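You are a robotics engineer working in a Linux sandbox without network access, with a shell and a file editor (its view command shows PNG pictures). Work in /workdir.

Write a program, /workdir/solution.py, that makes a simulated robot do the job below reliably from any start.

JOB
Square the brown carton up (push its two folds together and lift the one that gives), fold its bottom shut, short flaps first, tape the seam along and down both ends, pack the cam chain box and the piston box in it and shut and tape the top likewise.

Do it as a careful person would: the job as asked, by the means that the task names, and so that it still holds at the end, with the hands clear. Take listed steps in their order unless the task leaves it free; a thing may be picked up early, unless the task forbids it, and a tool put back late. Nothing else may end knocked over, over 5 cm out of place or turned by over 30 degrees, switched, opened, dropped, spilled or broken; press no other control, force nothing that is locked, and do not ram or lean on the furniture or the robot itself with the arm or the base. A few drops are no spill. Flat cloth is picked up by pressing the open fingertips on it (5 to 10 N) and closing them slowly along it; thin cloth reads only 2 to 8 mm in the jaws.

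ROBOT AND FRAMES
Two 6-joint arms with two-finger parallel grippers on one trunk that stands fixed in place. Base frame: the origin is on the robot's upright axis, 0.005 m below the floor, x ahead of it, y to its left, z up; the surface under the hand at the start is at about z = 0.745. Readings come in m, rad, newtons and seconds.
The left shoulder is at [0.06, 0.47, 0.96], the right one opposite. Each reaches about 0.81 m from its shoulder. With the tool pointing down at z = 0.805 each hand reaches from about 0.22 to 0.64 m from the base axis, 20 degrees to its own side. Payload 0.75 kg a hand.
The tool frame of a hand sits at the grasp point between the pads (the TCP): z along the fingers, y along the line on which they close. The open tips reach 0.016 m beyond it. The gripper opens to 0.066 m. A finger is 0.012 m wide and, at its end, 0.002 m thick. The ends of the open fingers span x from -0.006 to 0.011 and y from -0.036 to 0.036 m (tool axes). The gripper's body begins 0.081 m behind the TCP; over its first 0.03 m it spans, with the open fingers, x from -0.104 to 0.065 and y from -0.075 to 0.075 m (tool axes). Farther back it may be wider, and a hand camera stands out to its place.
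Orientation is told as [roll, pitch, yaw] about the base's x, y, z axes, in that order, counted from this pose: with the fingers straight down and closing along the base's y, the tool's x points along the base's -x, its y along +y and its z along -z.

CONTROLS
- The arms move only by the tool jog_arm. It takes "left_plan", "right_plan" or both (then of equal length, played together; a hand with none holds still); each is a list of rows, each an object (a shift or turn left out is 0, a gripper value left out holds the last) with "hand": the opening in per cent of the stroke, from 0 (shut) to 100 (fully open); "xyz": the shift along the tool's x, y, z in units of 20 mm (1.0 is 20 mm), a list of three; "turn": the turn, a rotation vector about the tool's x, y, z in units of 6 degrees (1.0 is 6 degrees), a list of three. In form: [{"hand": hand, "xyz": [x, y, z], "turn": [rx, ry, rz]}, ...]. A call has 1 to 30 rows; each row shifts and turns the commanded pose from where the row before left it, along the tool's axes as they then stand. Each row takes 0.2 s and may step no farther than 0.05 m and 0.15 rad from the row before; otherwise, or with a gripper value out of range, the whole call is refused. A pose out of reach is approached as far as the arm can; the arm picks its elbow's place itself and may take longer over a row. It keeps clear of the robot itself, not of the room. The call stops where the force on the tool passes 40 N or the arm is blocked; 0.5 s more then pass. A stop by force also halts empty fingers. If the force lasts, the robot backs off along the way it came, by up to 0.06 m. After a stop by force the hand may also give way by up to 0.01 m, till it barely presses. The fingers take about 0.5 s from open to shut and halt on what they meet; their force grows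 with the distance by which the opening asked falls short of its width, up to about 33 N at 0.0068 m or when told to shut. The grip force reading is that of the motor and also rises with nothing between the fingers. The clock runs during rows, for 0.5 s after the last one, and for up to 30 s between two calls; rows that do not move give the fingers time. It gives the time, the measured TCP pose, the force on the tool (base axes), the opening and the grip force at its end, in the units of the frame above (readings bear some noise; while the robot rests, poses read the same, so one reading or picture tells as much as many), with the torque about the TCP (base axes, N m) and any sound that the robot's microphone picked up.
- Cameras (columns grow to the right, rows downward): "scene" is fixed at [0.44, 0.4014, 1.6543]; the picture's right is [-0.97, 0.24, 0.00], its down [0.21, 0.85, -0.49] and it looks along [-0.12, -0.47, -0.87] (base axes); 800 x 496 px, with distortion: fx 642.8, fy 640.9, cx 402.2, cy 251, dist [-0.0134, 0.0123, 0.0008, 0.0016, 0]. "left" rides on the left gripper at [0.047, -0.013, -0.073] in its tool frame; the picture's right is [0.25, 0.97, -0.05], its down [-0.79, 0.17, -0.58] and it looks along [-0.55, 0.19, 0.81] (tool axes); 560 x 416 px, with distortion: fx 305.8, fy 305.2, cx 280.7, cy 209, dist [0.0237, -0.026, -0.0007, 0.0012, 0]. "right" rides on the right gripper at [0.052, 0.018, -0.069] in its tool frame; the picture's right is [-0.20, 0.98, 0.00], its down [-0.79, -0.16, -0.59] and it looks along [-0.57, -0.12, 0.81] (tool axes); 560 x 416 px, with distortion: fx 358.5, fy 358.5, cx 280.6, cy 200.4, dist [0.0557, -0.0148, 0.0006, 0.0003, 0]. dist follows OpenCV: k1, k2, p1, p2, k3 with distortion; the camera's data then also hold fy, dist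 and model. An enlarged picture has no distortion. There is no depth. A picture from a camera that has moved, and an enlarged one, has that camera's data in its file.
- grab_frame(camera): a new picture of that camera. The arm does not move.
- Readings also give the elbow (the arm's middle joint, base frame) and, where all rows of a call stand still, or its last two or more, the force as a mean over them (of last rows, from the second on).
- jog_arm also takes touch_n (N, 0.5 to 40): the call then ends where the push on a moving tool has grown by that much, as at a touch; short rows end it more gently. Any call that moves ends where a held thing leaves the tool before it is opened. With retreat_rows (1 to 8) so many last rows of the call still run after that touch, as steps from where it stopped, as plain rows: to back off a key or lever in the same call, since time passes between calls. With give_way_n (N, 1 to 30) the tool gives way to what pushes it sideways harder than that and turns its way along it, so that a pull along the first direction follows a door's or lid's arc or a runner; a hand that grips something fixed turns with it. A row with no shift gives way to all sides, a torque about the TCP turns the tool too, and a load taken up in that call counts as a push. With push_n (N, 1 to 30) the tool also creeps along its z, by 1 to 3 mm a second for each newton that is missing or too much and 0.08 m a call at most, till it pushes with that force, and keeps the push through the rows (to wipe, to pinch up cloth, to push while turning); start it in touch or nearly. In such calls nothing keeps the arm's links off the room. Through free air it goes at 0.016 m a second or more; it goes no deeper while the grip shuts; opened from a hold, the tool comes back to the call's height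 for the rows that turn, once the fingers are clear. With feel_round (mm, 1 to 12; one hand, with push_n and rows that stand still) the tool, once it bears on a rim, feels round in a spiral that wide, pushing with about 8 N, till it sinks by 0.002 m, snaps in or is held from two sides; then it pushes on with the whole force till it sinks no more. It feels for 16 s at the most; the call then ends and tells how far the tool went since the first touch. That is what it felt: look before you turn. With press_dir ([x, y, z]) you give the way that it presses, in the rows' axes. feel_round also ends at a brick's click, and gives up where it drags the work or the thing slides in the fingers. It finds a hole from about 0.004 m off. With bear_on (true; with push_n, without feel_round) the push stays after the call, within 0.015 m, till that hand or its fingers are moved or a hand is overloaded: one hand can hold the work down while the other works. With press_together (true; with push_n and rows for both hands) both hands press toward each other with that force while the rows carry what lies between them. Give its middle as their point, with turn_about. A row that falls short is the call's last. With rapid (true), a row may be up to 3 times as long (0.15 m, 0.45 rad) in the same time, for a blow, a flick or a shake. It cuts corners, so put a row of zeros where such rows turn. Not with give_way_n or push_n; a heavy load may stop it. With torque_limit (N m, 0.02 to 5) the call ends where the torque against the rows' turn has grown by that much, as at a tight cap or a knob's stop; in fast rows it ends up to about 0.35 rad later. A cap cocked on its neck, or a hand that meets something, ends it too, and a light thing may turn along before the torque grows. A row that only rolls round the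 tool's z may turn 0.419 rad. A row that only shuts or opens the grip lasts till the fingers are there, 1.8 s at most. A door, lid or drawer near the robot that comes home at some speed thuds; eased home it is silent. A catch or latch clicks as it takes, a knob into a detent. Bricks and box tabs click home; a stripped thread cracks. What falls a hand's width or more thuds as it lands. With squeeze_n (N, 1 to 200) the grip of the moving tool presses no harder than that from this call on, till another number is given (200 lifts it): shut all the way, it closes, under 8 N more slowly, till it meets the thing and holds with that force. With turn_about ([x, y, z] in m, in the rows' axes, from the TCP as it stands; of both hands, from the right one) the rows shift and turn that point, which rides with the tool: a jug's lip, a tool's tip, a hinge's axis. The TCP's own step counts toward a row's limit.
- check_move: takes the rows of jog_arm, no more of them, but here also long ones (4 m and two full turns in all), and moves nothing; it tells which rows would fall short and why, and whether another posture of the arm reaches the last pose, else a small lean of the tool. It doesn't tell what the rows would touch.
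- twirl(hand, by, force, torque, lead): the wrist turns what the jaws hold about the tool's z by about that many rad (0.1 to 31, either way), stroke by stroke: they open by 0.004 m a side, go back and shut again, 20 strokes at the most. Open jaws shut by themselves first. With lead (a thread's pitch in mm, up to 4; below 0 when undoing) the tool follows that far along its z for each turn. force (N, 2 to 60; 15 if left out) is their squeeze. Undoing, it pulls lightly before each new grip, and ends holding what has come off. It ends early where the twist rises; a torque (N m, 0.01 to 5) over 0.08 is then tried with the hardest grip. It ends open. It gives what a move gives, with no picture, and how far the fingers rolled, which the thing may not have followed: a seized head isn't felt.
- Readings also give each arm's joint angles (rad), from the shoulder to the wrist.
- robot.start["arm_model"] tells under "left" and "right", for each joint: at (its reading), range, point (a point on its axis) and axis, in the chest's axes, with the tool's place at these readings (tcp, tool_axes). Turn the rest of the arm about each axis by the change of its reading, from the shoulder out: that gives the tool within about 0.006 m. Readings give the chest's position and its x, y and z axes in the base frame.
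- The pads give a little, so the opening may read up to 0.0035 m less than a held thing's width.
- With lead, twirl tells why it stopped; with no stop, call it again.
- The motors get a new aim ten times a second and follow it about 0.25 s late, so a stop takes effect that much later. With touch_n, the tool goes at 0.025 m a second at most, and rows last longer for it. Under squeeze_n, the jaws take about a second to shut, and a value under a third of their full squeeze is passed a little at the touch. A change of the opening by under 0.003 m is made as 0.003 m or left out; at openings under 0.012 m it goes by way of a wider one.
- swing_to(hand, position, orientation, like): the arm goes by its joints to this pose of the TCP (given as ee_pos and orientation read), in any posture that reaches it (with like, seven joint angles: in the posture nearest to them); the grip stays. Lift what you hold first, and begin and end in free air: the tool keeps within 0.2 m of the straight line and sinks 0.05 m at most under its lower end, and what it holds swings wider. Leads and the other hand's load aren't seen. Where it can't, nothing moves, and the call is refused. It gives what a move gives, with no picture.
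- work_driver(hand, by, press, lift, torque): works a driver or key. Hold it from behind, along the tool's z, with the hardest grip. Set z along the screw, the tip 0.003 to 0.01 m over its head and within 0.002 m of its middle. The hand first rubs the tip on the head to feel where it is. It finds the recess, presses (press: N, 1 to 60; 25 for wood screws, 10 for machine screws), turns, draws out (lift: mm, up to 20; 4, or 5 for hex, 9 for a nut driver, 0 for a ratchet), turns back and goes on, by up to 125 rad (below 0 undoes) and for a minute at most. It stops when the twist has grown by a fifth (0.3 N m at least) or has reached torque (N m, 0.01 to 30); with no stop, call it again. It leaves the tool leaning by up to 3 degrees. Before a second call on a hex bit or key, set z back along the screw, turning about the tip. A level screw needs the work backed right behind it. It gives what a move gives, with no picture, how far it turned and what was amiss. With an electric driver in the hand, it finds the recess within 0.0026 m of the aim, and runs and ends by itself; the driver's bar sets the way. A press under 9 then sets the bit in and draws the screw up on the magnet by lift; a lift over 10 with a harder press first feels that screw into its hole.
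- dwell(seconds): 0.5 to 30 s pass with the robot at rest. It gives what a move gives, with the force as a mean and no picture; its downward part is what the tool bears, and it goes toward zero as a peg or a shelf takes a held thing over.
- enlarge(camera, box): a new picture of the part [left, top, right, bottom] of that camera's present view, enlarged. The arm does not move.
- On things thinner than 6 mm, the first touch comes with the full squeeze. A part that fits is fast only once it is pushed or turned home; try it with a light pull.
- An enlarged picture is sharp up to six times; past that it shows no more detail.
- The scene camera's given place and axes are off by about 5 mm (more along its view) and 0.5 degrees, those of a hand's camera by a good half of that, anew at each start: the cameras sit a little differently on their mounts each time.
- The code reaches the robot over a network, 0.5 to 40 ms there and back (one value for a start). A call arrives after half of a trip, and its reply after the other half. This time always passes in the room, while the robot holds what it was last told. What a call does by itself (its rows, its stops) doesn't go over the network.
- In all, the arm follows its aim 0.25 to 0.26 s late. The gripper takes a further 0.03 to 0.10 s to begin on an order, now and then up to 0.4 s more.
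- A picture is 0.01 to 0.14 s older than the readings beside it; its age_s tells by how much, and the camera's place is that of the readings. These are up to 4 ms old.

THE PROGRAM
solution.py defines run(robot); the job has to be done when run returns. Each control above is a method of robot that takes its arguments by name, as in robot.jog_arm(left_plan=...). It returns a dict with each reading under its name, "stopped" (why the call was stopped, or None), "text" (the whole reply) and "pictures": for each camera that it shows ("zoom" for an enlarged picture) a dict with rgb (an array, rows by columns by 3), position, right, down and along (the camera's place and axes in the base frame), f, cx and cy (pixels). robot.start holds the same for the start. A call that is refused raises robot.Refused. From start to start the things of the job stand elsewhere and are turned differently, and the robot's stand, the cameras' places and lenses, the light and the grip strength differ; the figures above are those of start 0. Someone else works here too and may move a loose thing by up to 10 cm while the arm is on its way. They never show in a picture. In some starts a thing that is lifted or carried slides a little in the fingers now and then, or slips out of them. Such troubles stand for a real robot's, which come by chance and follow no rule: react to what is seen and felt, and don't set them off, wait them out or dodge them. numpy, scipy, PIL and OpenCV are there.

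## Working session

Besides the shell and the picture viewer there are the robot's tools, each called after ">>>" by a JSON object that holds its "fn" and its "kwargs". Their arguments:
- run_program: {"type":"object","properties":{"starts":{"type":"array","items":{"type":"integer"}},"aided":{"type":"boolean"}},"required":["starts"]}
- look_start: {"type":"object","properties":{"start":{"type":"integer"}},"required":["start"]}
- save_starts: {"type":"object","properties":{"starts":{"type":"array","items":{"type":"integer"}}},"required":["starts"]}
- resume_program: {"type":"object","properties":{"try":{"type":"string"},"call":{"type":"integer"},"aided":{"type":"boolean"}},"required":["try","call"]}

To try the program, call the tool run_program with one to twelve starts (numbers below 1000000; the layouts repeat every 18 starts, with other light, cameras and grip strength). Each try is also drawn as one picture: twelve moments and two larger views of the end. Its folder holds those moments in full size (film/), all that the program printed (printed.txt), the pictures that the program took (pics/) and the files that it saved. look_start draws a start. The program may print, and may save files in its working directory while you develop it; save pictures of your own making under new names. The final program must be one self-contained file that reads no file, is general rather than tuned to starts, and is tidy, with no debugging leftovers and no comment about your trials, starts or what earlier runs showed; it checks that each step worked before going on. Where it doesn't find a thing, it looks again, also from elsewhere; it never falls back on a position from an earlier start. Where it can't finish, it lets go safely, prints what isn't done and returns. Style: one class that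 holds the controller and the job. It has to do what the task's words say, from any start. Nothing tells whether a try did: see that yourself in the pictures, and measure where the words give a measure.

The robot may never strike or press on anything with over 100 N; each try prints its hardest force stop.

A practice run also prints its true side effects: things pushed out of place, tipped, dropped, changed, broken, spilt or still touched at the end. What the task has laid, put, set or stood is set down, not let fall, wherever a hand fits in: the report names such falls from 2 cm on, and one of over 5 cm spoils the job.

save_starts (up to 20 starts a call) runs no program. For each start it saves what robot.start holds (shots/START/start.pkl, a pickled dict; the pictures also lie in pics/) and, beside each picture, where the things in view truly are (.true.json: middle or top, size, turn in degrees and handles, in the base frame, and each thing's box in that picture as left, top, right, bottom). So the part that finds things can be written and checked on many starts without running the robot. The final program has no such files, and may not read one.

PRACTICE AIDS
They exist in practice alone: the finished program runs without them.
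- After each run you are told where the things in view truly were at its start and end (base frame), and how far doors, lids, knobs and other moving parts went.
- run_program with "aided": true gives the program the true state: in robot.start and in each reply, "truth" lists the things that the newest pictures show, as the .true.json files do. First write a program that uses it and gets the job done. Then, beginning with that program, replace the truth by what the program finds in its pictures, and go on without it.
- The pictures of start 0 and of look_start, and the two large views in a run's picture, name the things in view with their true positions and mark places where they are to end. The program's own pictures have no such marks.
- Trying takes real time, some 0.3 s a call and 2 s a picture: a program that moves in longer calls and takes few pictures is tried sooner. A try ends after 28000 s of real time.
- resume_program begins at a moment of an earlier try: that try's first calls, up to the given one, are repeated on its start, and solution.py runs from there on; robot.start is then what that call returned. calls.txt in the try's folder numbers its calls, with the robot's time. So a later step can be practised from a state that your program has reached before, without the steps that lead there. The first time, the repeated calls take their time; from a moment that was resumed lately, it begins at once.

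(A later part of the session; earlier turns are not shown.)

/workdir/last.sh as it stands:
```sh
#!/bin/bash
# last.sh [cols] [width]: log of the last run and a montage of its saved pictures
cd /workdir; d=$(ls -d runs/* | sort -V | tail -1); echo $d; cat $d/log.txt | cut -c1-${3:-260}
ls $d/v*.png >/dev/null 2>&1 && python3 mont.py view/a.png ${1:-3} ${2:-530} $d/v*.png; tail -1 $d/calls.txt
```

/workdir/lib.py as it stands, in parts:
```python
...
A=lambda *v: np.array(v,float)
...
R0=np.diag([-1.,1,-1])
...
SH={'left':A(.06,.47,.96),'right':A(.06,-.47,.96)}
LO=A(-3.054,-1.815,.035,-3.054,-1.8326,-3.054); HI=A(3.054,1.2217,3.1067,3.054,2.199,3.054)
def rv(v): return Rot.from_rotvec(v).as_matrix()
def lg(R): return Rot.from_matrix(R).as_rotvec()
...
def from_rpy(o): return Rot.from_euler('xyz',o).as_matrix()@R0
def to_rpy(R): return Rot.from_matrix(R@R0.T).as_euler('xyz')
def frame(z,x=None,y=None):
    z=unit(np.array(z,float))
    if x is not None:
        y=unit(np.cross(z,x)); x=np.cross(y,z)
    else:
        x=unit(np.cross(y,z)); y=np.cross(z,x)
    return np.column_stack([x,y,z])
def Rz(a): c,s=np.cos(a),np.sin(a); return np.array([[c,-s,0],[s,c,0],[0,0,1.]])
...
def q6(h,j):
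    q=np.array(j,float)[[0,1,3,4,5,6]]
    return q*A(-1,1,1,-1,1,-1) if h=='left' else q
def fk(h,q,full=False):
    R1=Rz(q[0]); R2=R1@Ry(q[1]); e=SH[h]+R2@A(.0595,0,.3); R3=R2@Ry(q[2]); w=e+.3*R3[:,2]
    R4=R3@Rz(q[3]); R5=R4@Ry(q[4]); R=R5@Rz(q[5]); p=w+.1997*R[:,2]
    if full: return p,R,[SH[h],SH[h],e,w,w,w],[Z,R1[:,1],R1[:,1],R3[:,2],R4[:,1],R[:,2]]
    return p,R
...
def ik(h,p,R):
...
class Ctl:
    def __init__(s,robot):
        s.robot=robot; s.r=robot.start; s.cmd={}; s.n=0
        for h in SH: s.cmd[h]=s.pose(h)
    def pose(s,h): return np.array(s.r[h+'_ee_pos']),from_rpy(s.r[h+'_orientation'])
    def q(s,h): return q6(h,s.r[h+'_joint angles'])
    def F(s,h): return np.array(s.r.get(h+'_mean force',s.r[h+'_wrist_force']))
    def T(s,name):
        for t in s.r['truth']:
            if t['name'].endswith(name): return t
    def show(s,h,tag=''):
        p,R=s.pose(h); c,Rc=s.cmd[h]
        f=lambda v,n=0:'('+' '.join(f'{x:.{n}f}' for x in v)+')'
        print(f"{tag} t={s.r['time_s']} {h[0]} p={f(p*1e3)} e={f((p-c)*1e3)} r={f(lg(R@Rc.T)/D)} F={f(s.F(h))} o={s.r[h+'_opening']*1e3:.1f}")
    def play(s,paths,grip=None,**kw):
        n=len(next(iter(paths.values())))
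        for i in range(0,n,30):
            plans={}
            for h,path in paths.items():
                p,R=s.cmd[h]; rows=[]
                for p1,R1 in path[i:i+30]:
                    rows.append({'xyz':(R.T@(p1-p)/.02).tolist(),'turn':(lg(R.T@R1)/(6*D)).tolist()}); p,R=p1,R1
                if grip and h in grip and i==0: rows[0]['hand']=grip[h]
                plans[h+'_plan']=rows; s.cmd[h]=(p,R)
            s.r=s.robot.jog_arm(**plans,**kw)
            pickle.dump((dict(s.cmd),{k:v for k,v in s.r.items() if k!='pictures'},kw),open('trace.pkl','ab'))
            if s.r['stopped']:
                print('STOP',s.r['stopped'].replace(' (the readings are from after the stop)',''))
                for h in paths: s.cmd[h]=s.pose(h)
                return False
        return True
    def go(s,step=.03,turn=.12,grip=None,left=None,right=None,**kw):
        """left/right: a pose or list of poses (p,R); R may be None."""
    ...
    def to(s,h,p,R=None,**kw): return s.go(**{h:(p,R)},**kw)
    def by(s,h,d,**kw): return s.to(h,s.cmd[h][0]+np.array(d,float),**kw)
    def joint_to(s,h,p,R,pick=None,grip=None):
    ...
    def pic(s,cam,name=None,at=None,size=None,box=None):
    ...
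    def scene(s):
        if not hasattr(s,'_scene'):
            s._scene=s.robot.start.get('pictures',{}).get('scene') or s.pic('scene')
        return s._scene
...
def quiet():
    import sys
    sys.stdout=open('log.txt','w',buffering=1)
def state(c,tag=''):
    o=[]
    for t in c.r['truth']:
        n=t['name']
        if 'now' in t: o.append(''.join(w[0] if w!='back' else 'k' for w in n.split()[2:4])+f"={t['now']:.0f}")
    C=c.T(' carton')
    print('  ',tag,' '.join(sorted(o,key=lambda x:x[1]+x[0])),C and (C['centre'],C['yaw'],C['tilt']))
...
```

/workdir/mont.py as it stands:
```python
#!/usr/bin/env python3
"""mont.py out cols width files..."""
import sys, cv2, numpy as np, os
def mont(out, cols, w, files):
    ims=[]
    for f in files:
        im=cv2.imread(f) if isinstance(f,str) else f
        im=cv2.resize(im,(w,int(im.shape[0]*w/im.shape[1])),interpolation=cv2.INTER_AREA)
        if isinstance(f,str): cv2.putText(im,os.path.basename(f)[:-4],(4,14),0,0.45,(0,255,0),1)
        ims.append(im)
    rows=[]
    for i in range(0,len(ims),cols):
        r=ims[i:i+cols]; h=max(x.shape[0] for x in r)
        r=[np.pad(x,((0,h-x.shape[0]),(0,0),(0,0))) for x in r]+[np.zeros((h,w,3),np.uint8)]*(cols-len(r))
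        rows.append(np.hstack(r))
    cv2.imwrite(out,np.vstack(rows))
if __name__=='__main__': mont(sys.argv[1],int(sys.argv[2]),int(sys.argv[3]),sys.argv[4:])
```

>>> {"fn": "resume_program", "kwargs": {"try": "009_start14", "call": 41, "aided": true}}

```text
start 14: the program ran to its end; ended at 71 s after 19 calls; force stops 0; side effects: none; picture: runs/010_start14/film.png
truly, at the start (base frame, m): brown carton middle [0.39, -0.14, 0.749], turned -87.0 degrees; cam chain box middle [0.37, 0.198, 0.761], turned -102.0 degrees; brown carton inside top [0.346, -0.142, 0.836], turned -87.0 degrees; piston box middle [0.479, 0.224, 0.773], turned -32.0 degrees; brown carton left wall middle [0.389, -0.105, 0.756], turned to 2.0 degrees (shut 90.0, open 0.0); brown carton left bottom flap middle [0.299, -0.109, 0.756], turned to 0.0 degrees (shut 90.0, open 0.0); brown carton front bottom flap middle [0.297, -0.145, 0.749], turned to 0.0 degrees (shut 90.0, open 0.0); brown carton left top flap middle [0.479, -0.101, 0.756], turned to 0.0 degrees (shut 90.0, open 0.0); brown carton front top flap middle [0.484, -0.136, 0.749], turned to 0.0 degrees (shut 90.0, open 0.0); brown carton back wall middle [0.398, -0.31, 0.759], turned to 178.0 degrees (shut 90.0, open 0.0); brown carton back bottom flap middle [0.305, -0.314, 0.759], turned to 0.0 degrees (shut 90.0, open 0.0); brown carton back top flap middle [0.492, -0.306, 0.759], turned to 0.0 degrees (shut 90.0, open 0.0); brown carton right wall middle [0.4, -0.345, 0.752], turned to 2.0 degrees (shut 90.0, open 0.0); brown carton right bottom flap middle [0.31, -0.349, 0.752], turned to -0.0 degrees (shut 90.0, open 0.0); brown carton right top flap middle [0.49, -0.341, 0.752], turned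 to -0.0 degrees (shut 90.0, open 0.0); red tape gun middle [0.438, -0.503, 0.776], turned -14.0 degrees
truly, at the end (base frame, m): brown carton middle [0.374, -0.054, 0.749], turned -86.0 degrees; cam chain box middle [0.37, 0.198, 0.761], turned -102.0 degrees; brown carton inside top [0.329, -0.057, 0.836], turned -86.0 degrees; piston box middle [0.479, 0.224, 0.773], turned -32.0 degrees; brown carton right wall middle [0.388, -0.258, 0.752], turned to 2.0 degrees (shut 90.0, open 0.0); brown carton back wall middle [0.386, -0.223, 0.759], turned to 178.0 degrees (shut 90.0, open 0.0); brown carton left wall middle [0.371, -0.019, 0.756], turned to 2.0 degrees (shut 90.0, open 0.0); brown carton right bottom flap middle [0.299, -0.264, 0.752], turned to -0.1 degrees (shut 90.0, open 0.0); brown carton back bottom flap middle [0.292, -0.23, 0.759], turned to 0.4 degrees (shut 90.0, open 0.0); brown carton left bottom flap middle [0.282, -0.025, 0.756], turned to 0.1 degrees (shut 90.0, open 0.0); brown carton back top flap middle [0.479, -0.216, 0.759], turned to 0.5 degrees (shut 90.0, open 0.0); brown carton left top flap middle [0.461, -0.012, 0.756], turned to 0.4 degrees (shut 90.0, open 0.0); brown carton front bottom flap middle [0.28, -0.06, 0.749], turned to 0.0 degrees (shut 90.0, open 0.0); brown carton front top flap middle [0.467, -0.047, 0.749], turned to -0.0 degrees (shut 90.0, open 0.0); red tape gun middle [0.442, -0.507, 0.776], turned -15.0 degrees; carton leaflet middle [0.775, -0.204, 0.88], turned -101.0 degrees
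truly, parts that move: brown carton left wall turns from 90 (shut) to 0 (open) degrees: 2 at the start, 2 to 2.1 on the way, 2 at the end; brown carton left bottom flap turns from 90 (shut) to 0 (open) degrees: 0 at the start, 0 to 0.2 on the way, 0.1 at the end; brown carton front bottom flap turns from 90 (shut) to 0 (open) degrees: 0 at the start, 0 to 0.1 on the way, 0 at the end; brown carton left top flap turns from 90 (shut) to 0 (open) degrees: 0 at the start, 0 to 0.4 on the way, 0.4 at the end; brown carton front top flap turns from 90 (shut) to 0 (open) degrees: 0 at the start, -0.1 to 0 on the way, -0 at the end; brown carton back wall turns from 90 (shut) to 0 (open) degrees: 178 at the start, 178 to 178 on the way, 178 at the end; brown carton back bottom flap turns from 90 (shut) to 0 (open) degrees: 0 at the start, 0 to 0.4 on the way, 0.4 at the end; brown carton back top flap turns from 90 (shut) to 0 (open) degrees: 0 at the start, 0 to 0.5 on the way, 0.5 at the end
```

```bash
cd /workdir && ./last.sh 2 560
```

```text
runs/010_start14
 t=62.1 l p=(360 88 795) e=(-4 -3 36) r=(3 9 14) F=(-1 4 0) o=0.0
 t=62.1 r p=(403 -343 798) e=(8 17 34) r=(2 -1 3) F=(6 -1 1) o=33.0
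    fb=0 kb=0 lb=0 ft=-0 kt=0 lt=0 rt=-0 kw=178 lw=2 rw=2 ([0.374, -0.054, 0.749], -86.0, 0)
 t=63.3 l p=(360 88 795) e=(-4 -3 36) r=(3 9 14) F=(-1 3 1) o=0.0
 t=63.3 r p=(402 -334 798) e=(7 17 34) r=(2 -1 3) F=(5 -2 2) o=33.0
    fb=0 kb=0 lb=0 ft=-0 kt=0 lt=0 rt=-0 kw=178 lw=2 rw=2 ([0.374, -0.054, 0.749], -86.0, 0)
 t=64.4 l p=(360 88 795) e=(-4 -3 36) r=(3 9 14) F=(-2 4 0) o=0.0
 t=64.4 r p=(401 -325 798) e=(7 17 34) r=(2 -1 3) F=(7 -1 -0) o=33.0
    fb=0 kb=0 lb=0 ft=-0 kt=0 lt=0 rt=-0 kw=178 lw=2 rw=2 ([0.374, -0.054, 0.749], -86.0, 0)
 t=65.6 l p=(360 88 795) e=(-4 -3 36) r=(3 9 14) F=(-1 3 1) o=0.0
 t=65.6 r p=(399 -316 798) e=(6 17 34) r=(2 -0 3) F=(6 -1 -0) o=33.0
    fb=0 kb=0 lb=0 ft=-0 kt=0 lt=0 rt=-0 kw=178 lw=2 rw=2 ([0.374, -0.054, 0.749], -86.0, 0)
0 t=66.8 r p=(397 -311 798) e=(4 17 25) r=(1 0 2) F=(10 1 -10) o=33.0
    fb=0 kb=0 lb=0 ft=-0 kt=0 lt=0 rt=-0 kw=178 lw=2 rw=2 ([0.374, -0.054, 0.749], -86.0, 0)
1 t=67.9 r p=(396 -308 807) e=(3 16 25) r=(1 0 2) F=(10 1 -9) o=33.0
    fb=0 kb=0 lb=0 ft=-0 kt=0 lt=0 rt=-0 kw=178 lw=2 rw=2 ([0.374, -0.054, 0.749], -86.0, 0)
2 t=69.0 r p=(394 -305 816) e=(2 15 25) r=(1 1 2) F=(7 2 -9) o=33.0
    fb=0 kb=0 lb=0 ft=-0 kt=0 lt=0 rt=-0 kw=178 lw=2 rw=2 ([0.374, -0.054, 0.749], -86.0, 0)
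 t=69.8 l p=(361 85 796) e=(-3 -2 37) r=(3 8 14) F=(-9 9 4) o=0.0
0 t=69.8 r p=(394 -305 816) e=(2 15 25) r=(1 1 2) F=(7 1 -10) o=33.0
    fb=0 kb=0 lb=0 ft=-0 kt=0 lt=0 rt=-0 kw=178 lw=2 rw=2 ([0.374, -0.054, 0.749], -86.0, 0)
 t=70.5 l p=(362 82 797) e=(-2 -1 38) r=(3 8 14) F=(-9 10 5) o=0.0
1 t=70.5 r p=(394 -305 816) e=(2 15 25) r=(1 1 2) F=(6 -1 -10) o=33.0
    fb=0 kb=0 lb=0 ft=-0 kt=0 lt=0 rt=-0 kw=178 lw=2 rw=2 ([0.374, -0.054, 0.749], -86.0, 0)
 t=71.2 l p=(363 77 796) e=(-1 -2 37) r=(3 9 14) F=(-9 10 6) o=0.0
2 t=71.2 r p=(394 -305 816) e=(2 15 25) r=(1 1 2) F=(5 1 -10) o=33.0
    fb=0 kb=0 lb=0 ft=-0 kt=0 lt=0 rt=-0 kw=178 lw=2 rw=2 ([0.374, -0.054, 0.749], -86.0, 0)
60 71.3 s enlarge
```

View /workdir/view/a.png

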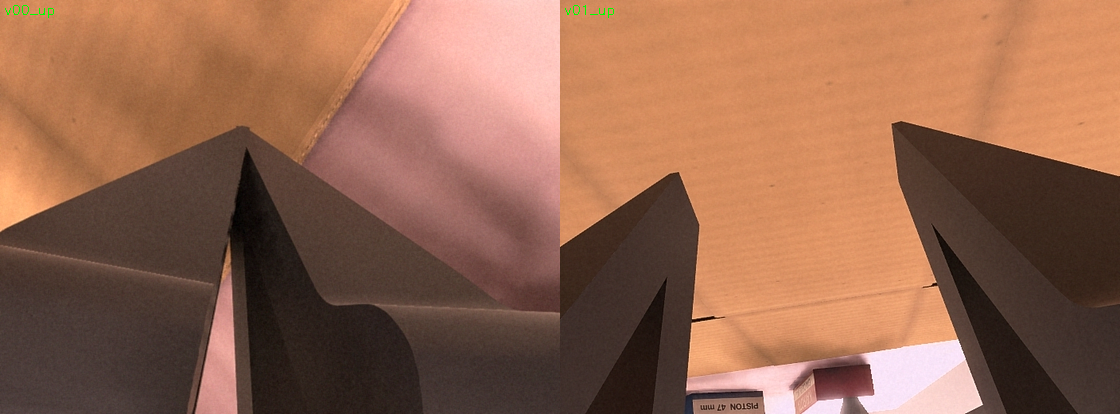

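```bash
cd /workdir && cat >> lib.py <<'EOF'
def jac(h,q):
    p,R,pts,ax=fk(h,q,True)
    return np.array([np.r_[np.cross(a,p-o),a] for o,a in zip(pts,ax)]).T
def trace(d):
    import glob
    f=open(glob.glob(f'/workdir/runs/{d}*')[0]+'/trace.pkl','rb'); o=[]
    while True:
        try: o.append(pickle.load(f))
        except EOFError: return o
EOF
python3 -c "
from lib import *
std=('left_','right_','time','chest')
for d in ('008','009','010'):
  for i,(cmd,r,kw) in enumerate(trace(d)):
    x=[l for l in r['text'].split('\n') if not l.startswith(std)]
    if x: print(d,i,x)
for d,rg in (('008',range(1,10)),('009',range(0,9))):
  for i,(cmd,r,kw) in enumerate(trace(d)):
    if i not in rg: continue
    h='right'; q=q6(h,r[h+'_joint angles']); qc=min(ik(h,*cmd[h]),key=lambda a:abs(a-q).sum())
    tau=jac(h,q).T@np.r_[r[h+'_wrist_force'],r[h+'_ft_torque']]
    print(d,i,((q-qc)*1e3).round(0),tau.round(2))
"
```

```text
008 0 ["left joints allow a turn about the tool's z of: [4.363, -1.745]"]
008 1 ["right joints allow a turn about the tool's z of: [1.745, -4.189]"]
008 2 ["left joints allow a turn about the tool's z of: [4.014, -2.094]", "right joints allow a turn about the tool's z of: [1.92, -4.189]"]
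008 3 ["right joints allow a turn about the tool's z of: [1.745, -4.189]"]
008 4 ["right joints allow a turn about the tool's z of: [1.745, -4.189]"]
008 5 ["right joints allow a turn about the tool's z of: [1.745, -4.189]"]
008 6 ["right joints allow a turn about the tool's z of: [1.745, -4.363]"]
008 7 ["right joints allow a turn about the tool's z of: [1.745, -4.363]"]
008 8 ["right joints allow a turn about the tool's z of: [1.571, -4.363]"]
008 9 ["right joints allow a turn about the tool's z of: [1.571, -4.538]"]
008 10 ["right joints allow a turn about the tool's z of: [1.396, -4.538]", 'stops so far: 1, the hardest at 40 N', 'stopped in row 7 (right hand): the force on the tool passed its limit at 40 N (the readings are from after the stop); the commanded pose is now the measured one']
008 11 ["right joints allow a turn about the tool's z of: [1.222, -4.887]", 'stops so far: 1, the hardest at 40 N']
009 0 ["left joints allow a turn about the tool's z of: [4.363, -1.571]", 'stops so far: 1, the hardest at 40 N']
009 1 ["left joints allow a turn about the tool's z of: [2.094, -3.84]", 'stops so far: 1, the hardest at 40 N']
009 2 ["right joints allow a turn about the tool's z of: [4.712, -1.222]", 'stops so far: 1, the hardest at 40 N']
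009 3 ["left joints allow a turn about the tool's z of: [2.094, -4.014]", "right joints allow a turn about the tool's z of: [4.887, -1.047]", 'stops so far: 1, the hardest at 40 N']
009 4 ["right joints allow a turn about the tool's z of: [4.712, -1.222]", 'stops so far: 1, the hardest at 40 N']
009 5 ["right joints allow a turn about the tool's z of: [5.411, -0.524]", 'stops so far: 1, the hardest at 40 N']
009 6 ["right joints allow a turn about the tool's z of: [5.411, -0.524]", 'stops so far: 1, the hardest at 40 N']
009 7 ["right joints allow a turn about the tool's z of: [5.411, -0.524]", 'stops so far: 1, the hardest at 40 N']
009 8 ["right joints allow a turn about the tool's z of: [5.411, -0.524]", 'stops so far: 1, the hardest at 40 N']
009 9 ["right joints allow a turn about the tool's z of: [5.411, -0.698]", 'stops so far: 1, the hardest at 40 N']
009 10 ["right joints allow a turn about the tool's z of: [5.411, -0.698]", 'stops so far: 1, the hardest at 40 N']
009 11 ["right joints allow a turn about the tool's z of: [5.411, -0.698]", 'stops so far: 1, the hardest at 40 N']
009 12 ["right joints allow a turn about the tool's z of: [5.236, -0.698]", 'stops so far: 1, the hardest at 40 N']
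009 13 ["right joints allow a turn about the tool's z of: [5.236, -0.698]", 'stops so far: 1, the hardest at 40 N']
009 14 ["right joints allow a turn about the tool's z of: [5.236, -0.698]", 'stops so far: 1, the hardest at 40 N']
009 15 ["right joints allow a turn about the tool's z of: [5.236, -0.698]", 'stops so far: 1, the hardest at 40 N']
010 0 ["right joints allow a turn about the tool's z of: [5.411, -0.698]", 'stops so far: 1, the hardest at 40 N']
010 1 ["right joints allow a turn about the tool's z of: [5.411, -0.698]", 'stops so far: 1, the hardest at 40 N']
010 2 ["left joints allow a turn about the tool's z of: [2.094, -4.014]", 'stops so far: 1, the hardest at 40 N']
010 3 ['left hand out of reach, approached as far as the arm can: row 12 (row 12: joint 6 at its end (1 is at the shoulder); short by 0.002 m and 0.052 rad)', "left joints allow a turn about the tool's z of: [0.0, -6.109]", 'stops so far: 1, the hardest at 40 N']
010 4 ["right joints allow a turn about the tool's z of: [5.236, -0.698]", 'stops so far: 1, the hardest at 40 N']
010 5 ['left hand out of reach, approached as far as the arm can: row 2 (row 2: joint 6 at its end (1 is at the shoulder); short by 0.011 m and 0.017 rad)', "left joints allow a turn about the tool's z of: [0.0, -6.109]", "right joints allow a turn about the tool's z of: [5.411, -0.698]", 'stops so far: 1, the hardest at 40 N']
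010 6 ["right joints allow a turn about the tool's z of: [5.236, -0.698]", 'stops so far: 1, the hardest at 40 N']
010 7 ["right joints allow a turn about the tool's z of: [5.236, -0.698]", 'stops so far: 1, the hardest at 40 N']
010 8 ["right joints allow a turn about the tool's z of: [5.236, -0.698]", 'stops so far: 1, the hardest at 40 N']
010 9 ["right joints allow a turn about the tool's z of: [5.236, -0.698]", 'stops so far: 1, the hardest at 40 N']
010 10 ["right joints allow a turn about the tool's z of: [5.236, -0.698]", 'stops so far: 1, the hardest at 40 N']
010 11 ["right joints allow a turn about the tool's z of: [5.236, -0.698]", 'stops so far: 1, the hardest at 40 N']
010 12 ["right joints allow a turn about the tool's z of: [5.236, -0.873]", 'stops so far: 1, the hardest at 40 N']
010 13 ["left joints allow a turn about the tool's z of: [0.0, -6.109]", 'stops so far: 1, the hardest at 40 N']
010 14 ["left joints allow a turn about the tool's z of: [0.0, -6.109]", 'stops so far: 1, the hardest at 40 N']
010 15 ["left joints allow a turn about the tool's z of: [0.0, -5.934]", 'stops so far: 1, the hardest at 40 N']
008 1 [ -1.  22. -12.  15.  15. -23.] [-0.21 -0.03 -4.12  0.22 -2.22 -0.14]
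008 2 [  3. -23.  -4.  24.  15. -25.] [ 0.73 -4.38 -1.59  0.18  0.43 -0.16]
008 3 [ -3.  -8.  -7.  22.  13. -23.] [-0.38 -2.21 -1.26 -0.1   0.17 -0.13]
008 4 [-21.  -7.  -9.  17.  11. -14.] [-3.74 -2.7  -2.43 -0.62 -0.92  0.15]
008 5 [-54.  -8.  -9.  -0.   8.  -2.] [-8.81 -3.73 -2.14 -1.82 -1.34  0.39]
008 6 [-53.  19.  -8.  -1.  -5.   1.] [-8.39  1.19 -2.54 -2.04 -3.39  0.44]
008 7 [-54.  20.  -3.  -5.  -9.  -0.] [-8.45  2.24  0.14 -2.59 -2.21  0.43]
008 8 [-61.  19.   2. -15.  -9.   3.] [-9.4   2.06  0.88 -3.17 -1.69  0.55]
008 9 [-78.  16.   2. -21.  -7.   4.] [-11.3    1.41   0.65  -4.22  -1.54   0.55]
009 0 [ 0. -1.  1.  0.  0. -1.] [-0.26  2.99  2.13 -0.26 -0.3   0.03]
009 1 [ 0. -1.  1.  0.  0. -1.] [-0.3   3.09  2.31 -0.31 -0.23  0.02]
009 2 [  9. -34. -13.  11.  12.   4.] [ 0.08 -2.48 -2.66  0.33 -0.28 -0.01]
009 3 [  5. -36.  -7.  16.  11.  -4.] [-0.27 -2.73 -2.27  0.08 -0.24 -0.07]
009 4 [  0. -32.  -2.   6.  12.  -3.] [ 0.2   0.57  4.32 -0.48  2.48 -0.09]
009 5 [ 12. -32.  -1.   2.   3.   9.] [ 1.91  0.26  3.68 -0.67  1.86 -0.02]
009 6 [  4. -28.  -5.   1.  11.   2.] [-0.03 -0.63  0.44 -0.27  0.72 -0.11]
009 7 [ -4. -29.  -8.  -5.   8.  10.] [-1.58 -0.62  0.64 -0.72  0.31 -0.12]
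009 8 [-26. -28. -10.  -9.   3.  13.] [-5.41 -2.26 -2.2  -0.67 -1.63 -0.08]
```

```bash
cd /workdir
cat > solution.py <<'EOF'
import sys; sys.path.insert(0,'/workdir')
from lib import *
def run(robot):
    quiet()
    c=Ctl(robot); g=np.random.default_rng(0)
    for k in range(14):
        for h,sg in (('left',1),('right',-1)):
            while True:
                p=A(g.uniform(.25,.5),sg*g.uniform(.16,.6),g.uniform(.92,1.08)); R=rv(g.normal(0,.4,3))@Rz(g.uniform(-1,1))@R0
                S=[q for q in ik(h,p,R) if q[4]>.4 and (q>LO+.3).all() and (q<HI-.3).all() and abs(q[3])<1.2 and q[4]<1.8]
                if S and p[0]<.45: break
            c.joint_to(h,p,R,pick=lambda q:-q[4])
        P={h:c.cmd[h] for h in SH}
        for j in range(6):
            s=(0,.02,.02,.02,.004,.004)[j]
            T={h:(c.cmd[h][0]+g.uniform(-s,s,3),rv(g.uniform(-s,s,3)*4)@c.cmd[h][1]) for h in SH}
            c.go(**{h:[T[h]]*5 for h in SH})
EOF
```

```text
(no output)
```

>>> {"fn": "run_program", "kwargs": {"starts": [14]}}

```text
start 14: the program ran to its end; ended at 198 s after 112 calls; force stops 0; side effects: none; picture: runs/011_start14/film.png
truly, at the start (base frame, m): brown carton middle [0.39, -0.14, 0.749], turned -87.0 degrees; cam chain box middle [0.37, 0.198, 0.761], turned -102.0 degrees; brown carton inside top [0.346, -0.142, 0.836], turned -87.0 degrees; piston box middle [0.479, 0.224, 0.773], turned -32.0 degrees; brown carton left wall middle [0.389, -0.105, 0.756], turned to 2.0 degrees (shut 90.0, open 0.0); brown carton left bottom flap middle [0.299, -0.109, 0.756], turned to 0.0 degrees (shut 90.0, open 0.0); brown carton front bottom flap middle [0.297, -0.145, 0.749], turned to 0.0 degrees (shut 90.0, open 0.0); brown carton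 left top flap middle [0.479, -0.101, 0.756], turned to 0.0 degrees (shut 90.0, open 0.0); brown carton front top flap middle [0.484, -0.136, 0.749], turned to 0.0 degrees (shut 90.0, open 0.0); brown carton back wall middle [0.398, -0.31, 0.759], turned to 178.0 degrees (shut 90.0, open 0.0); brown carton back bottom flap middle [0.305, -0.314, 0.759], turned to 0.0 degrees (shut 90.0, open 0.0); brown carton back top flap middle [0.492, -0.306, 0.759], turned to 0.0 degrees (shut 90.0, open 0.0); brown carton right wall middle [0.4, -0.345, 0.752], turned to 2.0 degrees (shut 90.0, open 0.0); brown carton right bottom flap middle [0.31, -0.349, 0.752], turned to -0.0 degrees (shut 90.0, open 0.0); brown carton right top flap middle [0.49, -0.341, 0.752], turned to -0.0 degrees (shut 90.0, open 0.0); red tape gun middle [0.438, -0.503, 0.776], turned -14.0 degrees
truly, at the end (base frame, m): brown carton middle [0.39, -0.14, 0.749], turned -87.0 degrees; cam chain box middle [0.37, 0.198, 0.761], turned -102.0 degrees; piston box middle [0.479, 0.224, 0.773], turned -32.0 degrees; brown carton back wall middle [0.398, -0.31, 0.759], turned to 178.0 degrees (shut 90.0, open 0.0); brown carton right wall middle [0.4, -0.345, 0.752], turned to 2.0 degrees (shut 90.0, open 0.0); brown carton back bottom flap middle [0.305, -0.314, 0.759], turned to 0.0 degrees (shut 90.0, open 0.0); brown carton right bottom flap middle [0.31, -0.349, 0.752], turned to -0.0 degrees (shut 90.0, open 0.0); brown carton back top flap middle [0.492, -0.306, 0.759], turned to 0.0 degrees (shut 90.0, open 0.0); brown carton right top flap middle [0.49, -0.341, 0.752], turned to -0.0 degrees (shut 90.0, open 0.0); red tape gun middle [0.438, -0.503, 0.776], turned -14.0 degrees; brown carton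 front bottom flap middle [0.297, -0.145, 0.749], turned to 0.0 degrees (shut 90.0, open 0.0); brown carton left wall middle [0.389, -0.105, 0.756], turned to 2.0 degrees (shut 90.0, open 0.0); brown carton front top flap middle [0.484, -0.136, 0.749], turned to 0.0 degrees (shut 90.0, open 0.0); brown carton left bottom flap middle [0.299, -0.109, 0.756], turned to 0.0 degrees (shut 90.0, open 0.0); brown carton left top flap middle [0.479, -0.101, 0.756], turned to 0.0 degrees (shut 90.0, open 0.0); blue towel tub middle [0.64, 0.424, 0.775], turned -94.0 degrees
truly, parts that move: brown carton left wall turns from 90 (shut) to 0 (open) degrees: 2 at the start, 2 to 2 on the way, 2 at the end; brown carton left bottom flap turns from 90 (shut) to 0 (open) degrees: 0 at the start, 0 to 0 on the way, 0 at the end; brown carton front bottom flap turns from 90 (shut) to 0 (open) degrees: 0 at the start, 0 to 0 on the way, 0 at the end; brown carton left top flap turns from 90 (shut) to 0 (open) degrees: 0 at the start, 0 to 0 on the way, 0 at the end; brown carton front top flap turns from 90 (shut) to 0 (open) degrees: 0 at the start, 0 to 0 on the way, 0 at the end; brown carton back wall turns from 90 (shut) to 0 (open) degrees: 178 at the start, 178 to 178 on the way, 178 at the end; brown carton back bottom flap turns from 90 (shut) to 0 (open) degrees: 0 at the start, 0 to 0 on the way, 0 at the end; brown carton back top flap turns from 90 (shut) to 0 (open) degrees: 0 at the start, 0 to 0 on the way, 0 at the end
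```

```bash
cd /workdir; python3 -c "
from lib import *
T=trace('011')
print(sum('reach' in r['text'] for _,r,_ in T))
for h in SH:
  E=[];W=[];Js=[];Q=[]
  for cmd,r,kw in T:
    if h+'_mean force' not in r: continue
    q=min(ik(h,A(*r[h+'_ee_pos']),from_rpy(r[h+'_orientation'])),key=lambda a:abs(a-q6(h,r[h+'_joint angles'])).sum()); qc=min(ik(h,*cmd[h]),key=lambda a:abs(a-q).sum())
    E.append(q-qc); W.append(np.r_[r[h+'_mean force'],r[h+'_ft_torque']]); Js.append(jac(h,q)); Q.append(q)
  E,W,Js=map(np.array,(E,W,Js))
  print(h,'e mean',E.mean(0)*1e3,'\n pct',(np.percentile(E,[5,95],axis=0)*1e3).round(1).tolist())
  for name,M in (('full',np.array([np.linalg.inv(J.T) for J in Js])),('sep',np.array([np.vstack([np.linalg.pinv(J[:3].T),np.linalg.pinv(J[3:].T)]) for J in Js]))):
    for sl in (slice(0,3),slice(3,6)):
      B=np.concatenate([M[:,sl]*E[:,None,:],M[:,sl]],2).reshape(-1,12); y=W[:,sl].ravel()
      k=np.linalg.lstsq(B,y,rcond=None)[0]; print(name,k.round(1),(B@k-y).std().round(3),y.std().round(2))
  if h=='left':
    for i in range(12,30): print((E[i]*1e3).round(0),(Js[i].T@W[i]).round(1),W[i].round(2))
"
```

```text
0
left e mean [  7.0178  -3.7674   6.1513 -11.1979  -3.7051   9.3371] 
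 pct [[-1.8, -22.9, -6.9, -22.7, -13.2, -3.2], [30.5, 18.8, 20.0, -0.4, 5.6, 26.7]]
full [ 16.3  90.4 192.8  18.  -39.  -11.1  -0.2   0.4  -0.6   0.2  -0.3   0.2] 3.331 6.93
full [ 6.7 -2.8  1.7  4.2 30.8 -0.4 -0.5 -0.2  0.1 -0.2  0.2 -0. ] 0.155 0.2
sep [ 56.6  97.4 494.3  98.1 151.8  -0.    0.    3.1  -4.8   0.2   4.8  -0. ] 3.526 6.93
sep [ 4.1 -5.5 -9.2  4.7 81.4  3.4  0.  -0.  -0.   0.1  0.3 -0. ] 0.164 0.2
[ 3.  8. -4. -8.  6. 17.] [ 0.3 -0.5 -4.8 -0.2 -2.6  0.1] [11.49 -8.2   5.1   0.29  0.23 -0.14]
[  1. -21.  16.   3.  -7.  -1.] [-0.3  1.4  5.   0.5  2.2  0.1] [-9.38  6.99 -7.5  -0.15 -0.37  0.05]
[  4. -19.   6. -12.  -5.   3.] [-0.4 -0.6  0.8 -0.2  0.5 -0. ] [-4.21  1.48 -0.29 -0.26 -0.28  0.1 ]
[  6. -23.  20.  -7.  -7.   5.] [-0.2  1.2  4.9  0.3  2.3  0. ] [-9.63  7.49 -7.61 -0.25 -0.26  0.02]
[  6. -25.  22.  -8.  -6.   7.] [-0.7  1.3  4.9  0.1  2.7 -0. ] [-10.24   6.19  -6.38   0.1    0.05   0.04]
[  4. -20.  17.  -5.  -5.   6.] [-0.5  1.1  3.9  0.2  2.1  0. ] [-8.03  4.82 -5.01  0.16  0.04 -0.01]
[  8. -15.  -1.  -9.   1.  12.] [ 0.2 -1.5 -2.1 -0.7 -0.7 -0. ] [ 2.52 -1.16  4.64  0.14 -0.29  0.2 ]
[ 15.  15.   9. -16.   0.  19.] [ 0.7  1.5  0.   0.4 -1.4  0. ] [ 4.36 -0.39 -5.32 -0.06 -0.32  0.17]
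[12. 12. -1. -7. -3. 22.] [ 1.9  0.3 -3.9 -0.4 -3.   0. ] [13.71 -1.14  1.51  0.14 -0.3   0.16]
[ 10. -13.  17. -15.   3.  17.] [-1.2  0.7  4.3  0.8  2.6 -0. ] [-11.96   3.04  -3.91  -0.12   0.32  -0.16]
[  8.  -7.   3. -10.   3.  10.] [-0.3 -0.5 -0.4 -0.2  0.1  0. ] [-0.21 -0.65  1.66  0.12 -0.05 -0.05]
[  8.  -8.   5. -18.  -3.  11.] [ 0.5 -0.9 -2.6 -0.9 -1.3 -0. ] [ 5.59 -2.15  3.67 -0.11 -0.21  0.2 ]
[  1.  -5.  -1. -19. -15.   4.] [-0.3 -1.4 -1.6 -0.  -0.3 -0. ] [ 2.21 -0.26  3.9  -0.04 -0.32  0.02]
[  6.  -2.  11. -14. -13.  20.] [ 0.6  0.4  4.  -0.2  1.5  0.1] [-13.28  -1.61  -2.7    0.08  -0.39  -0.21]
[  7.  -5.   9. -20. -11.  13.] [ 0.9  0.4  4.1 -0.4  1.6 -0. ] [-14.02  -1.24  -2.46  -0.1   -0.38   0.01]
[  3.  -5.  11. -15.  -6.   7.] [ 0.4  0.5  4.2 -0.3  2.1 -0. ] [-13.64  -2.72  -0.8    0.07   0.01  -0.02]
[  2.  -3.  10. -13.  -3.   8.] [ 0.4  0.5  4.1 -0.2  2.4 -0. ] [-12.5   -2.75   0.26   0.06   0.38   0.02]
[  0.  -5.  14. -12.  -6.   8.] [ 0.3  0.5  4.4 -0.3  2.6 -0. ] [-13.53  -3.31   0.41   0.03   0.36   0.06]
right e mean [ -8.8742  -0.6881   3.4014  13.284   -0.0886 -10.1812] 
 pct [[-24.3, -20.3, -6.4, 3.2, -11.2, -27.6], [1.1, 20.4, 16.2, 26.3, 12.4, 2.7]]
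full [ -6.4 111.9 197.6 -12.3  22.1  -0.2  -0.2   0.6  -0.7   0.   -0.    0.2] 2.468 6.37
full [-1.6 -9.4 19.3  2.1 23.3 -0.4  0.1 -0.3 -0.3  0.   0.   0. ] 0.17 0.2
sep [108.5  86.3 517.4 139.1  56.1  -0.   -1.3   0.4  -2.5   1.3  -0.   -0. ] 3.044 6.37
sep [ 25.4 -17.2 -37.4   3.4  59.9  19.2  -0.    0.1   0.1  -0.1  -0.1   0.1] 0.172 0.2
```

```bash
cd /workdir && cat > idf.py <<'EOF'
from lib import *
T=trace('011'); st=pickle.load(open('shots/14/start.pkl','rb'))
for h in SH:
 for hyp in 'abc':
  E=[];W=[];Js=[];C=[]
  pose=lambda r:(A(*r[h+'_ee_pos']),from_rpy(r[h+'_orientation']))
  cur=pose(st); prev=cur; last=st
  for cmd,r,kw in T:
    dp=prev[1].T@(cmd[h][0]-prev[0]); dR=prev[1].T@cmd[h][1]; prev=cmd[h]; Rm=pose(last)[1]
    if hyp=='a': cur=(cur[0]+cur[1]@dp,cur[1]@dR)
    if hyp=='b': cur=(cur[0]+Rm@dp,cur[1]@dR)
    if hyp=='c': cur=(cur[0]+Rm@dp,Rm@dR@Rm.T@cur[1])
    last=r
    if h+'_mean force' not in r: continue
    q=min(ik(h,*pose(r)),key=lambda a:abs(a-q6(h,r[h+'_joint angles'])).sum()); qc=min(ik(h,*cur),key=lambda a:abs(a-q).sum())
    p,R,pts,ax=fk(h,q,True)
    E.append(q-qc); W.append(np.r_[r[h+'_mean force'],r[h+'_ft_torque']]); Js.append(np.array([np.r_[np.cross(a,pts[-1]-o),a] for o,a in zip(pts,ax)]).T); C.append(np.r_[(p-cur[0])*1e3,lg(R@cur[1].T)/D])
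  E,W,Js,C=map(np.array,(E,W,Js,C))
  print(h,hyp,'e mean',E.mean(0)*1e3,'std',E.std(0)*1e3)
  if hyp=='a':
    print(C.reshape(-1,6,6).mean(1).round(1).T)
    tau=np.einsum('nij,ni->nj',Js,W)
    print('tau pct',np.percentile(tau,[10,90],axis=0).round(2).tolist())
    dm=lambda x:(x.reshape(-1,6,6)-x.reshape(-1,6,6).mean(1,keepdims=True)).reshape(-1,6)
    print([(round(np.polyfit(a,b,1)[0],1),round(np.corrcoef(a,b)[0,1],2)) for a,b in zip(dm(E).T,dm(tau).T)])
EOF
python3 idf.py | sed 's/np.float64//g'
```

```text
left a e mean [  7.0178  -3.7674   6.1513 -11.1979  -3.7051   9.3371] std [10.1714 13.9427  8.8377  6.8985  6.2067  9.3531]
[[-2.9 -0.9 -2.5  0.1 -1.2  0.4 -2.  -0.6  0.6 -0.9  0.3 -1.2 -2.3 -1.9]
 [-1.5 -0.3  2.1  0.9 -2.3  2.6 -1.1 -1.7 -0.1  0.6  1.1  1.8  2.   0.9]
 [-0.8 -1.8  1.8  0.8 -1.8 -4.   0.2 -2.8 -2.5 -1.2  0.2  1.2 -3.6  4.1]
 [-0.4 -0.1 -0.5 -0.8 -1.1 -1.3 -0.9 -0.7 -0.6  0.2 -0.4 -0.6 -1.2 -0.8]
 [ 0.5  0.3 -0.3 -0.2 -0.3  0.2 -0.2  0.6  0.2  0.2  0.1 -0.1 -0.2 -0.4]
 [ 0.   0.1 -0.   0.   0.   0.1 -0.  -0.1 -0.1  0.  -0.   0.   0.1  0.1]]
tau pct [[-0.27, -1.48, -1.81, -0.11, -0.39, -0.06], [0.28, 2.66, 2.35, 0.13, 0.38, 0.05]]
[((47.6), (0.6)), ((135.3), (0.98)), ((196.7), (0.94)), ((13.5), (0.58)), ((53.7), (0.78)), ((1.9), (0.23))]
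left b e mean [  7.8025  -0.8673   4.1028 -12.1892  -4.7057  11.9634] std [ 8.7432 14.5985 10.29    8.2429  9.2066 10.117 ]
left c e mean [  6.2666   7.546   -4.585  -13.5347   9.5351   6.9015] std [11.1803 16.0708 13.1396 15.2512 14.325  16.1803]
right a e mean [ -8.8742  -0.6881   3.4014  13.284   -0.0886 -10.1812] std [ 8.1442 13.8407  7.6776  7.5469  7.6873  9.2425]
[[-0.7 -1.3 -2.1  0.6  1.4 -1.5  0.2 -0.1 -0.8 -2.8 -0.4 -0.7 -0.4  0.1]
 [-0.3  1.2 -1.1  0.   0.8  0.8 -1.2 -0.3  0.9 -1.7  1.3  1.8  0.2  0.3]
 [ 0.6 -2.2 -0.1 -4.5 -1.6 -1.7 -0.3 -4.   0.8 -0.3 -2.3 -2.8  0.8  3.9]
 [ 0.9  1.3  0.5 -0.3  0.8  1.2  0.9  1.1  0.9  0.8  1.1  0.8  0.7  0.8]
 [-0.2 -0.1 -0.1  0.6  0.2 -0.  -0.1  0.5 -0.3 -0.1  0.2  0.1  0.  -0.4]
 [ 0.   0.1 -0.2 -0.1 -0.2 -0.  -0.1 -0.  -0.2  0.   0.1 -0.1  0.  -0.1]]
tau pct [[-0.29, -1.62, -1.65, -0.13, -0.38, -0.06], [0.31, 2.58, 2.1, 0.14, 0.37, 0.06]]
[((32.6), (0.51)), ((128.4), (0.97)), ((202.9), (0.92)), ((17.2), (0.61)), ((50.7), (0.71)), ((4.3), (0.42))]
right b e mean [ -3.5458  11.5935  14.3105  12.086  -20.6313  -0.1596] std [ 6.7479 14.6776 11.9928 10.0401 15.0124 17.6771]
right c e mean [ -4.181   10.409   16.7852  12.1741 -22.6024 -13.7206] std [ 7.8766 18.1835 15.5441 13.3677 16.1024 24.2215]
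```

```bash
cd /workdir && cat > idf.py <<'EOF'
from lib import *
from scipy.optimize import least_squares
T=trace('011'); st=pickle.load(open('shots/14/start.pkl','rb'))
def grav(h,q):
    p,R,pts,ax=fk(h,q,True); s,e,w=pts[0],pts[2],pts[3]
    ms=[(1,.8,s+(e-s)*.69),(2,.32,e+(w-e)*.35),(3,.41,e+(w-e)*.84),(4,.115,w+R[:,2]*.047),(5,.6,w+R@A(-.025,0,.11))]
    return np.array([sum(a@np.cross(c-o,-9.81*m*Z) for k,m,c in ms if k>=j) for j,(o,a) in enumerate(zip(pts,ax))])
for h in SH:
  pose=lambda r:(A(*r[h+'_ee_pos']),from_rpy(r[h+'_orientation']))
  p0,Rs=pose(st); rows=[]
  for cmd,r,kw in T:
    if h+'_mean force' not in r: continue
    q=min(ik(h,*pose(r)),key=lambda a:abs(a-q6(h,r[h+'_joint angles'])).sum()); p,R,pts,ax=fk(h,q,True)
    J=np.array([np.r_[np.cross(a,pts[-1]-o),a] for o,a in zip(pts,ax)]).T
    rows.append((q,Rs.T@(cmd[h][0]-p0),Rs.T@cmd[h][1],J.T@np.r_[r[h+'_mean force'],r[h+'_ft_torque']],grav(h,q)))
  tau=np.array([r[3] for r in rows]); G=np.array([r[4] for r in rows])
  def E(x):
    Rc=rv(x[3:6])@R0
    return np.array([q-min(ik(h,p0+x[:3]+Rc@dp,Rc@dR),key=lambda a:abs(a-q).sum()) for q,dp,dR,_,_ in rows])
  f=lambda x:np.r_[(E(x)-tau*x[6:12]-G*x[12:18]).ravel(),x[12:18]*.01]
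  o=least_squares(f,np.zeros(18)); x=o.x
  print(h,'dp',x[:3]*1e3,'drot',x[3:6]*1e3,'\nK',1/x[6:12],'sag mrad/Nm',x[12:18]*1e3,'\nres',o.fun[:-6].reshape(-1,6).std(0)*1e3)
  e=E(x); print(np.percentile(e*1e3,[3,20,50,80,97],axis=0).round(1), G.mean(0),G.std(0))
EOF
python3 idf.py
```

```text
left dp [ 0.6318 -0.9517 11.4725] drot [-6.2387 -8.3855 -2.3072] 
K [122.2593 135.7809 236.9248  35.412   88.4636  35.2621] sag mrad/Nm [-0.      2.9024  1.7733  9.3673  5.6102 -1.3833] 
res [3.2096 2.7894 3.5089 3.2706 3.4575 5.5566]
[[ -6.1  -4.5  -7.6 -10.   -8.4 -11.1]
 [ -3.1   0.8  -0.5  -3.2  -4.7  -4.9]
 [ -0.5   8.6   9.    0.8  -1.   -0.8]
 [  3.   27.7  14.8   4.5   4.7   4.7]
 [  7.6  39.7  21.1   9.    9.1   9. ]] [ 0.      4.3557  3.3322 -0.0236  0.0447 -0.0141] [0.     1.4991 0.3838 0.2029 0.2483 0.0464]
right dp [0.4059 0.1337 8.45  ] drot [ 5.6639 -6.3487  1.2266] 
K [123.6072 135.2238 233.4069  51.1729 101.7462  20.8704] sag mrad/Nm [ 0.      2.0824  1.5972  8.7004  6.7488 32.8546] 
res [3.0151 2.6903 3.1657 2.8751 2.9555 4.2617]
[[-6.1 -7.5 -5.5 -6.9 -8.6 -9.2]
 [-2.7 -2.  -1.9 -3.9 -5.7 -3.1]
 [-0.1  9.6  1.3  1.3  0.   0.1]
 [ 3.  21.9 12.8  6.1  3.5  4.5]
 [ 7.1 35.2 18.9  8.1  7.2 10.3]] [0.     3.3478 3.287  0.0374 0.0071 0.004 ] [0.     1.5753 0.4048 0.2897 0.1907 0.046 ]
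```

```bash
cd /workdir
python3 - <<'EOF'
s=open('lib.py').read()
s=s.replace("""        for h in SH: s.cmd[h]=s.pose(h)
    def pose""","""        for h in SH: s.cmd[h]=s.pose(h)
        if s.r['time_s']==0:
            s.scene()
            for h in SH: s.swing(h,*s.cmd[h])
        else:
            import glob,os
            for d in sorted(glob.glob('/workdir/runs/*/trace.pkl'))[::-1]:
                m=[t for t in trace(d.split('/')[-2]) if -.01<s.r['time_s']-t[1]['time_s']<.5 and ('left_ee_pos' not in s.r or max(abs(A(*s.r[h+'_ee_pos'])-t[1][h+'_ee_pos']).max() for h in SH)<.0006)]
                if m: s.cmd=m[-1][0]; print('cmd from',d); break
    def swing(s,h,p,R,**kw):
        s.r=s.robot.swing_to(hand=h,position=list(map(float,p)),orientation=to_rpy(R).tolist(),**kw); s.cmd[h]=(np.array(p,float),R)
        pickle.dump((dict(s.cmd),{k:v for k,v in s.r.items() if k!='pictures'},kw),open('trace.pkl','ab'))
    def pose""")
s=s.replace("""            if s.r['stopped']:
""","""            for l in s.r['text'].split('\\n'):
                if 'out of reach' in l: print('REACH',l)
            if s.r['stopped']:
""")
s=s.replace("""def state(c,tag=''):""","""def state(c,tag='',only='wbt'):""").replace("if 'now' in t: o.append(","if 'now' in t and n.split()[3][0] in only: o.append(").replace("{t['now']:.0f}","{t['now']:.1f}")
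open('lib.py','w').write(s)
EOF
cat > solution.py <<'EOF'
import sys; sys.path.insert(0,'/workdir')
from lib import *
def run(robot):
    quiet()
    c=Ctl(robot); S=c.scene(); c.show('left'); c.show('right')
    C=c.T(' carton'); z0=C['foot_top_z'][0]
    O=A(*C['centre'][:2],z0); u=Rz(C['yaw']*D)@X; v=np.cross(Z,u)   # u: to the right, v: away from robot
    RL=frame(-Z*np.cos(40*D)+u*np.sin(40*D),x=-v); RR=frame(-Z*np.cos(35*D)-u*np.sin(35*D),x=u)
    a=O-.12*u-.012*v; b=O+.29*u
    c.joint_to('left',a-.06*u+.1*Z,RL); c.joint_to('right',b+.025*u+.1*Z,frame(-Z-.2*u,x=u),grip=50)
    c.go(left=(a-.06*u+.013*Z,None),right=(b+.025*u+.018*Z,None),step=.01,grip={'left':0})
    c.by('right',-.05*u,step=.01)
    c.to('right',c.cmd['right'][0]+.006*u,RR)
    for i in range(4):
        c.by('right',-.011*u,step=.004); c.show('left'); c.show('right'); state(c,'','w')
    c.pic('left','push',box=[100,60,460,260]);c.pic('right','push',box=[160,60,460,260])
    for th in range(3):
        c.by('right',.009*Z-.004*u,step=.004); c.show('right',str(th)); state(c,'','w')
    for th in range(3):
        c.by('left',.004*u,step=.004); c.show('right',str(th)); state(c,'','w')
EOF
```

```text
(no output)
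```

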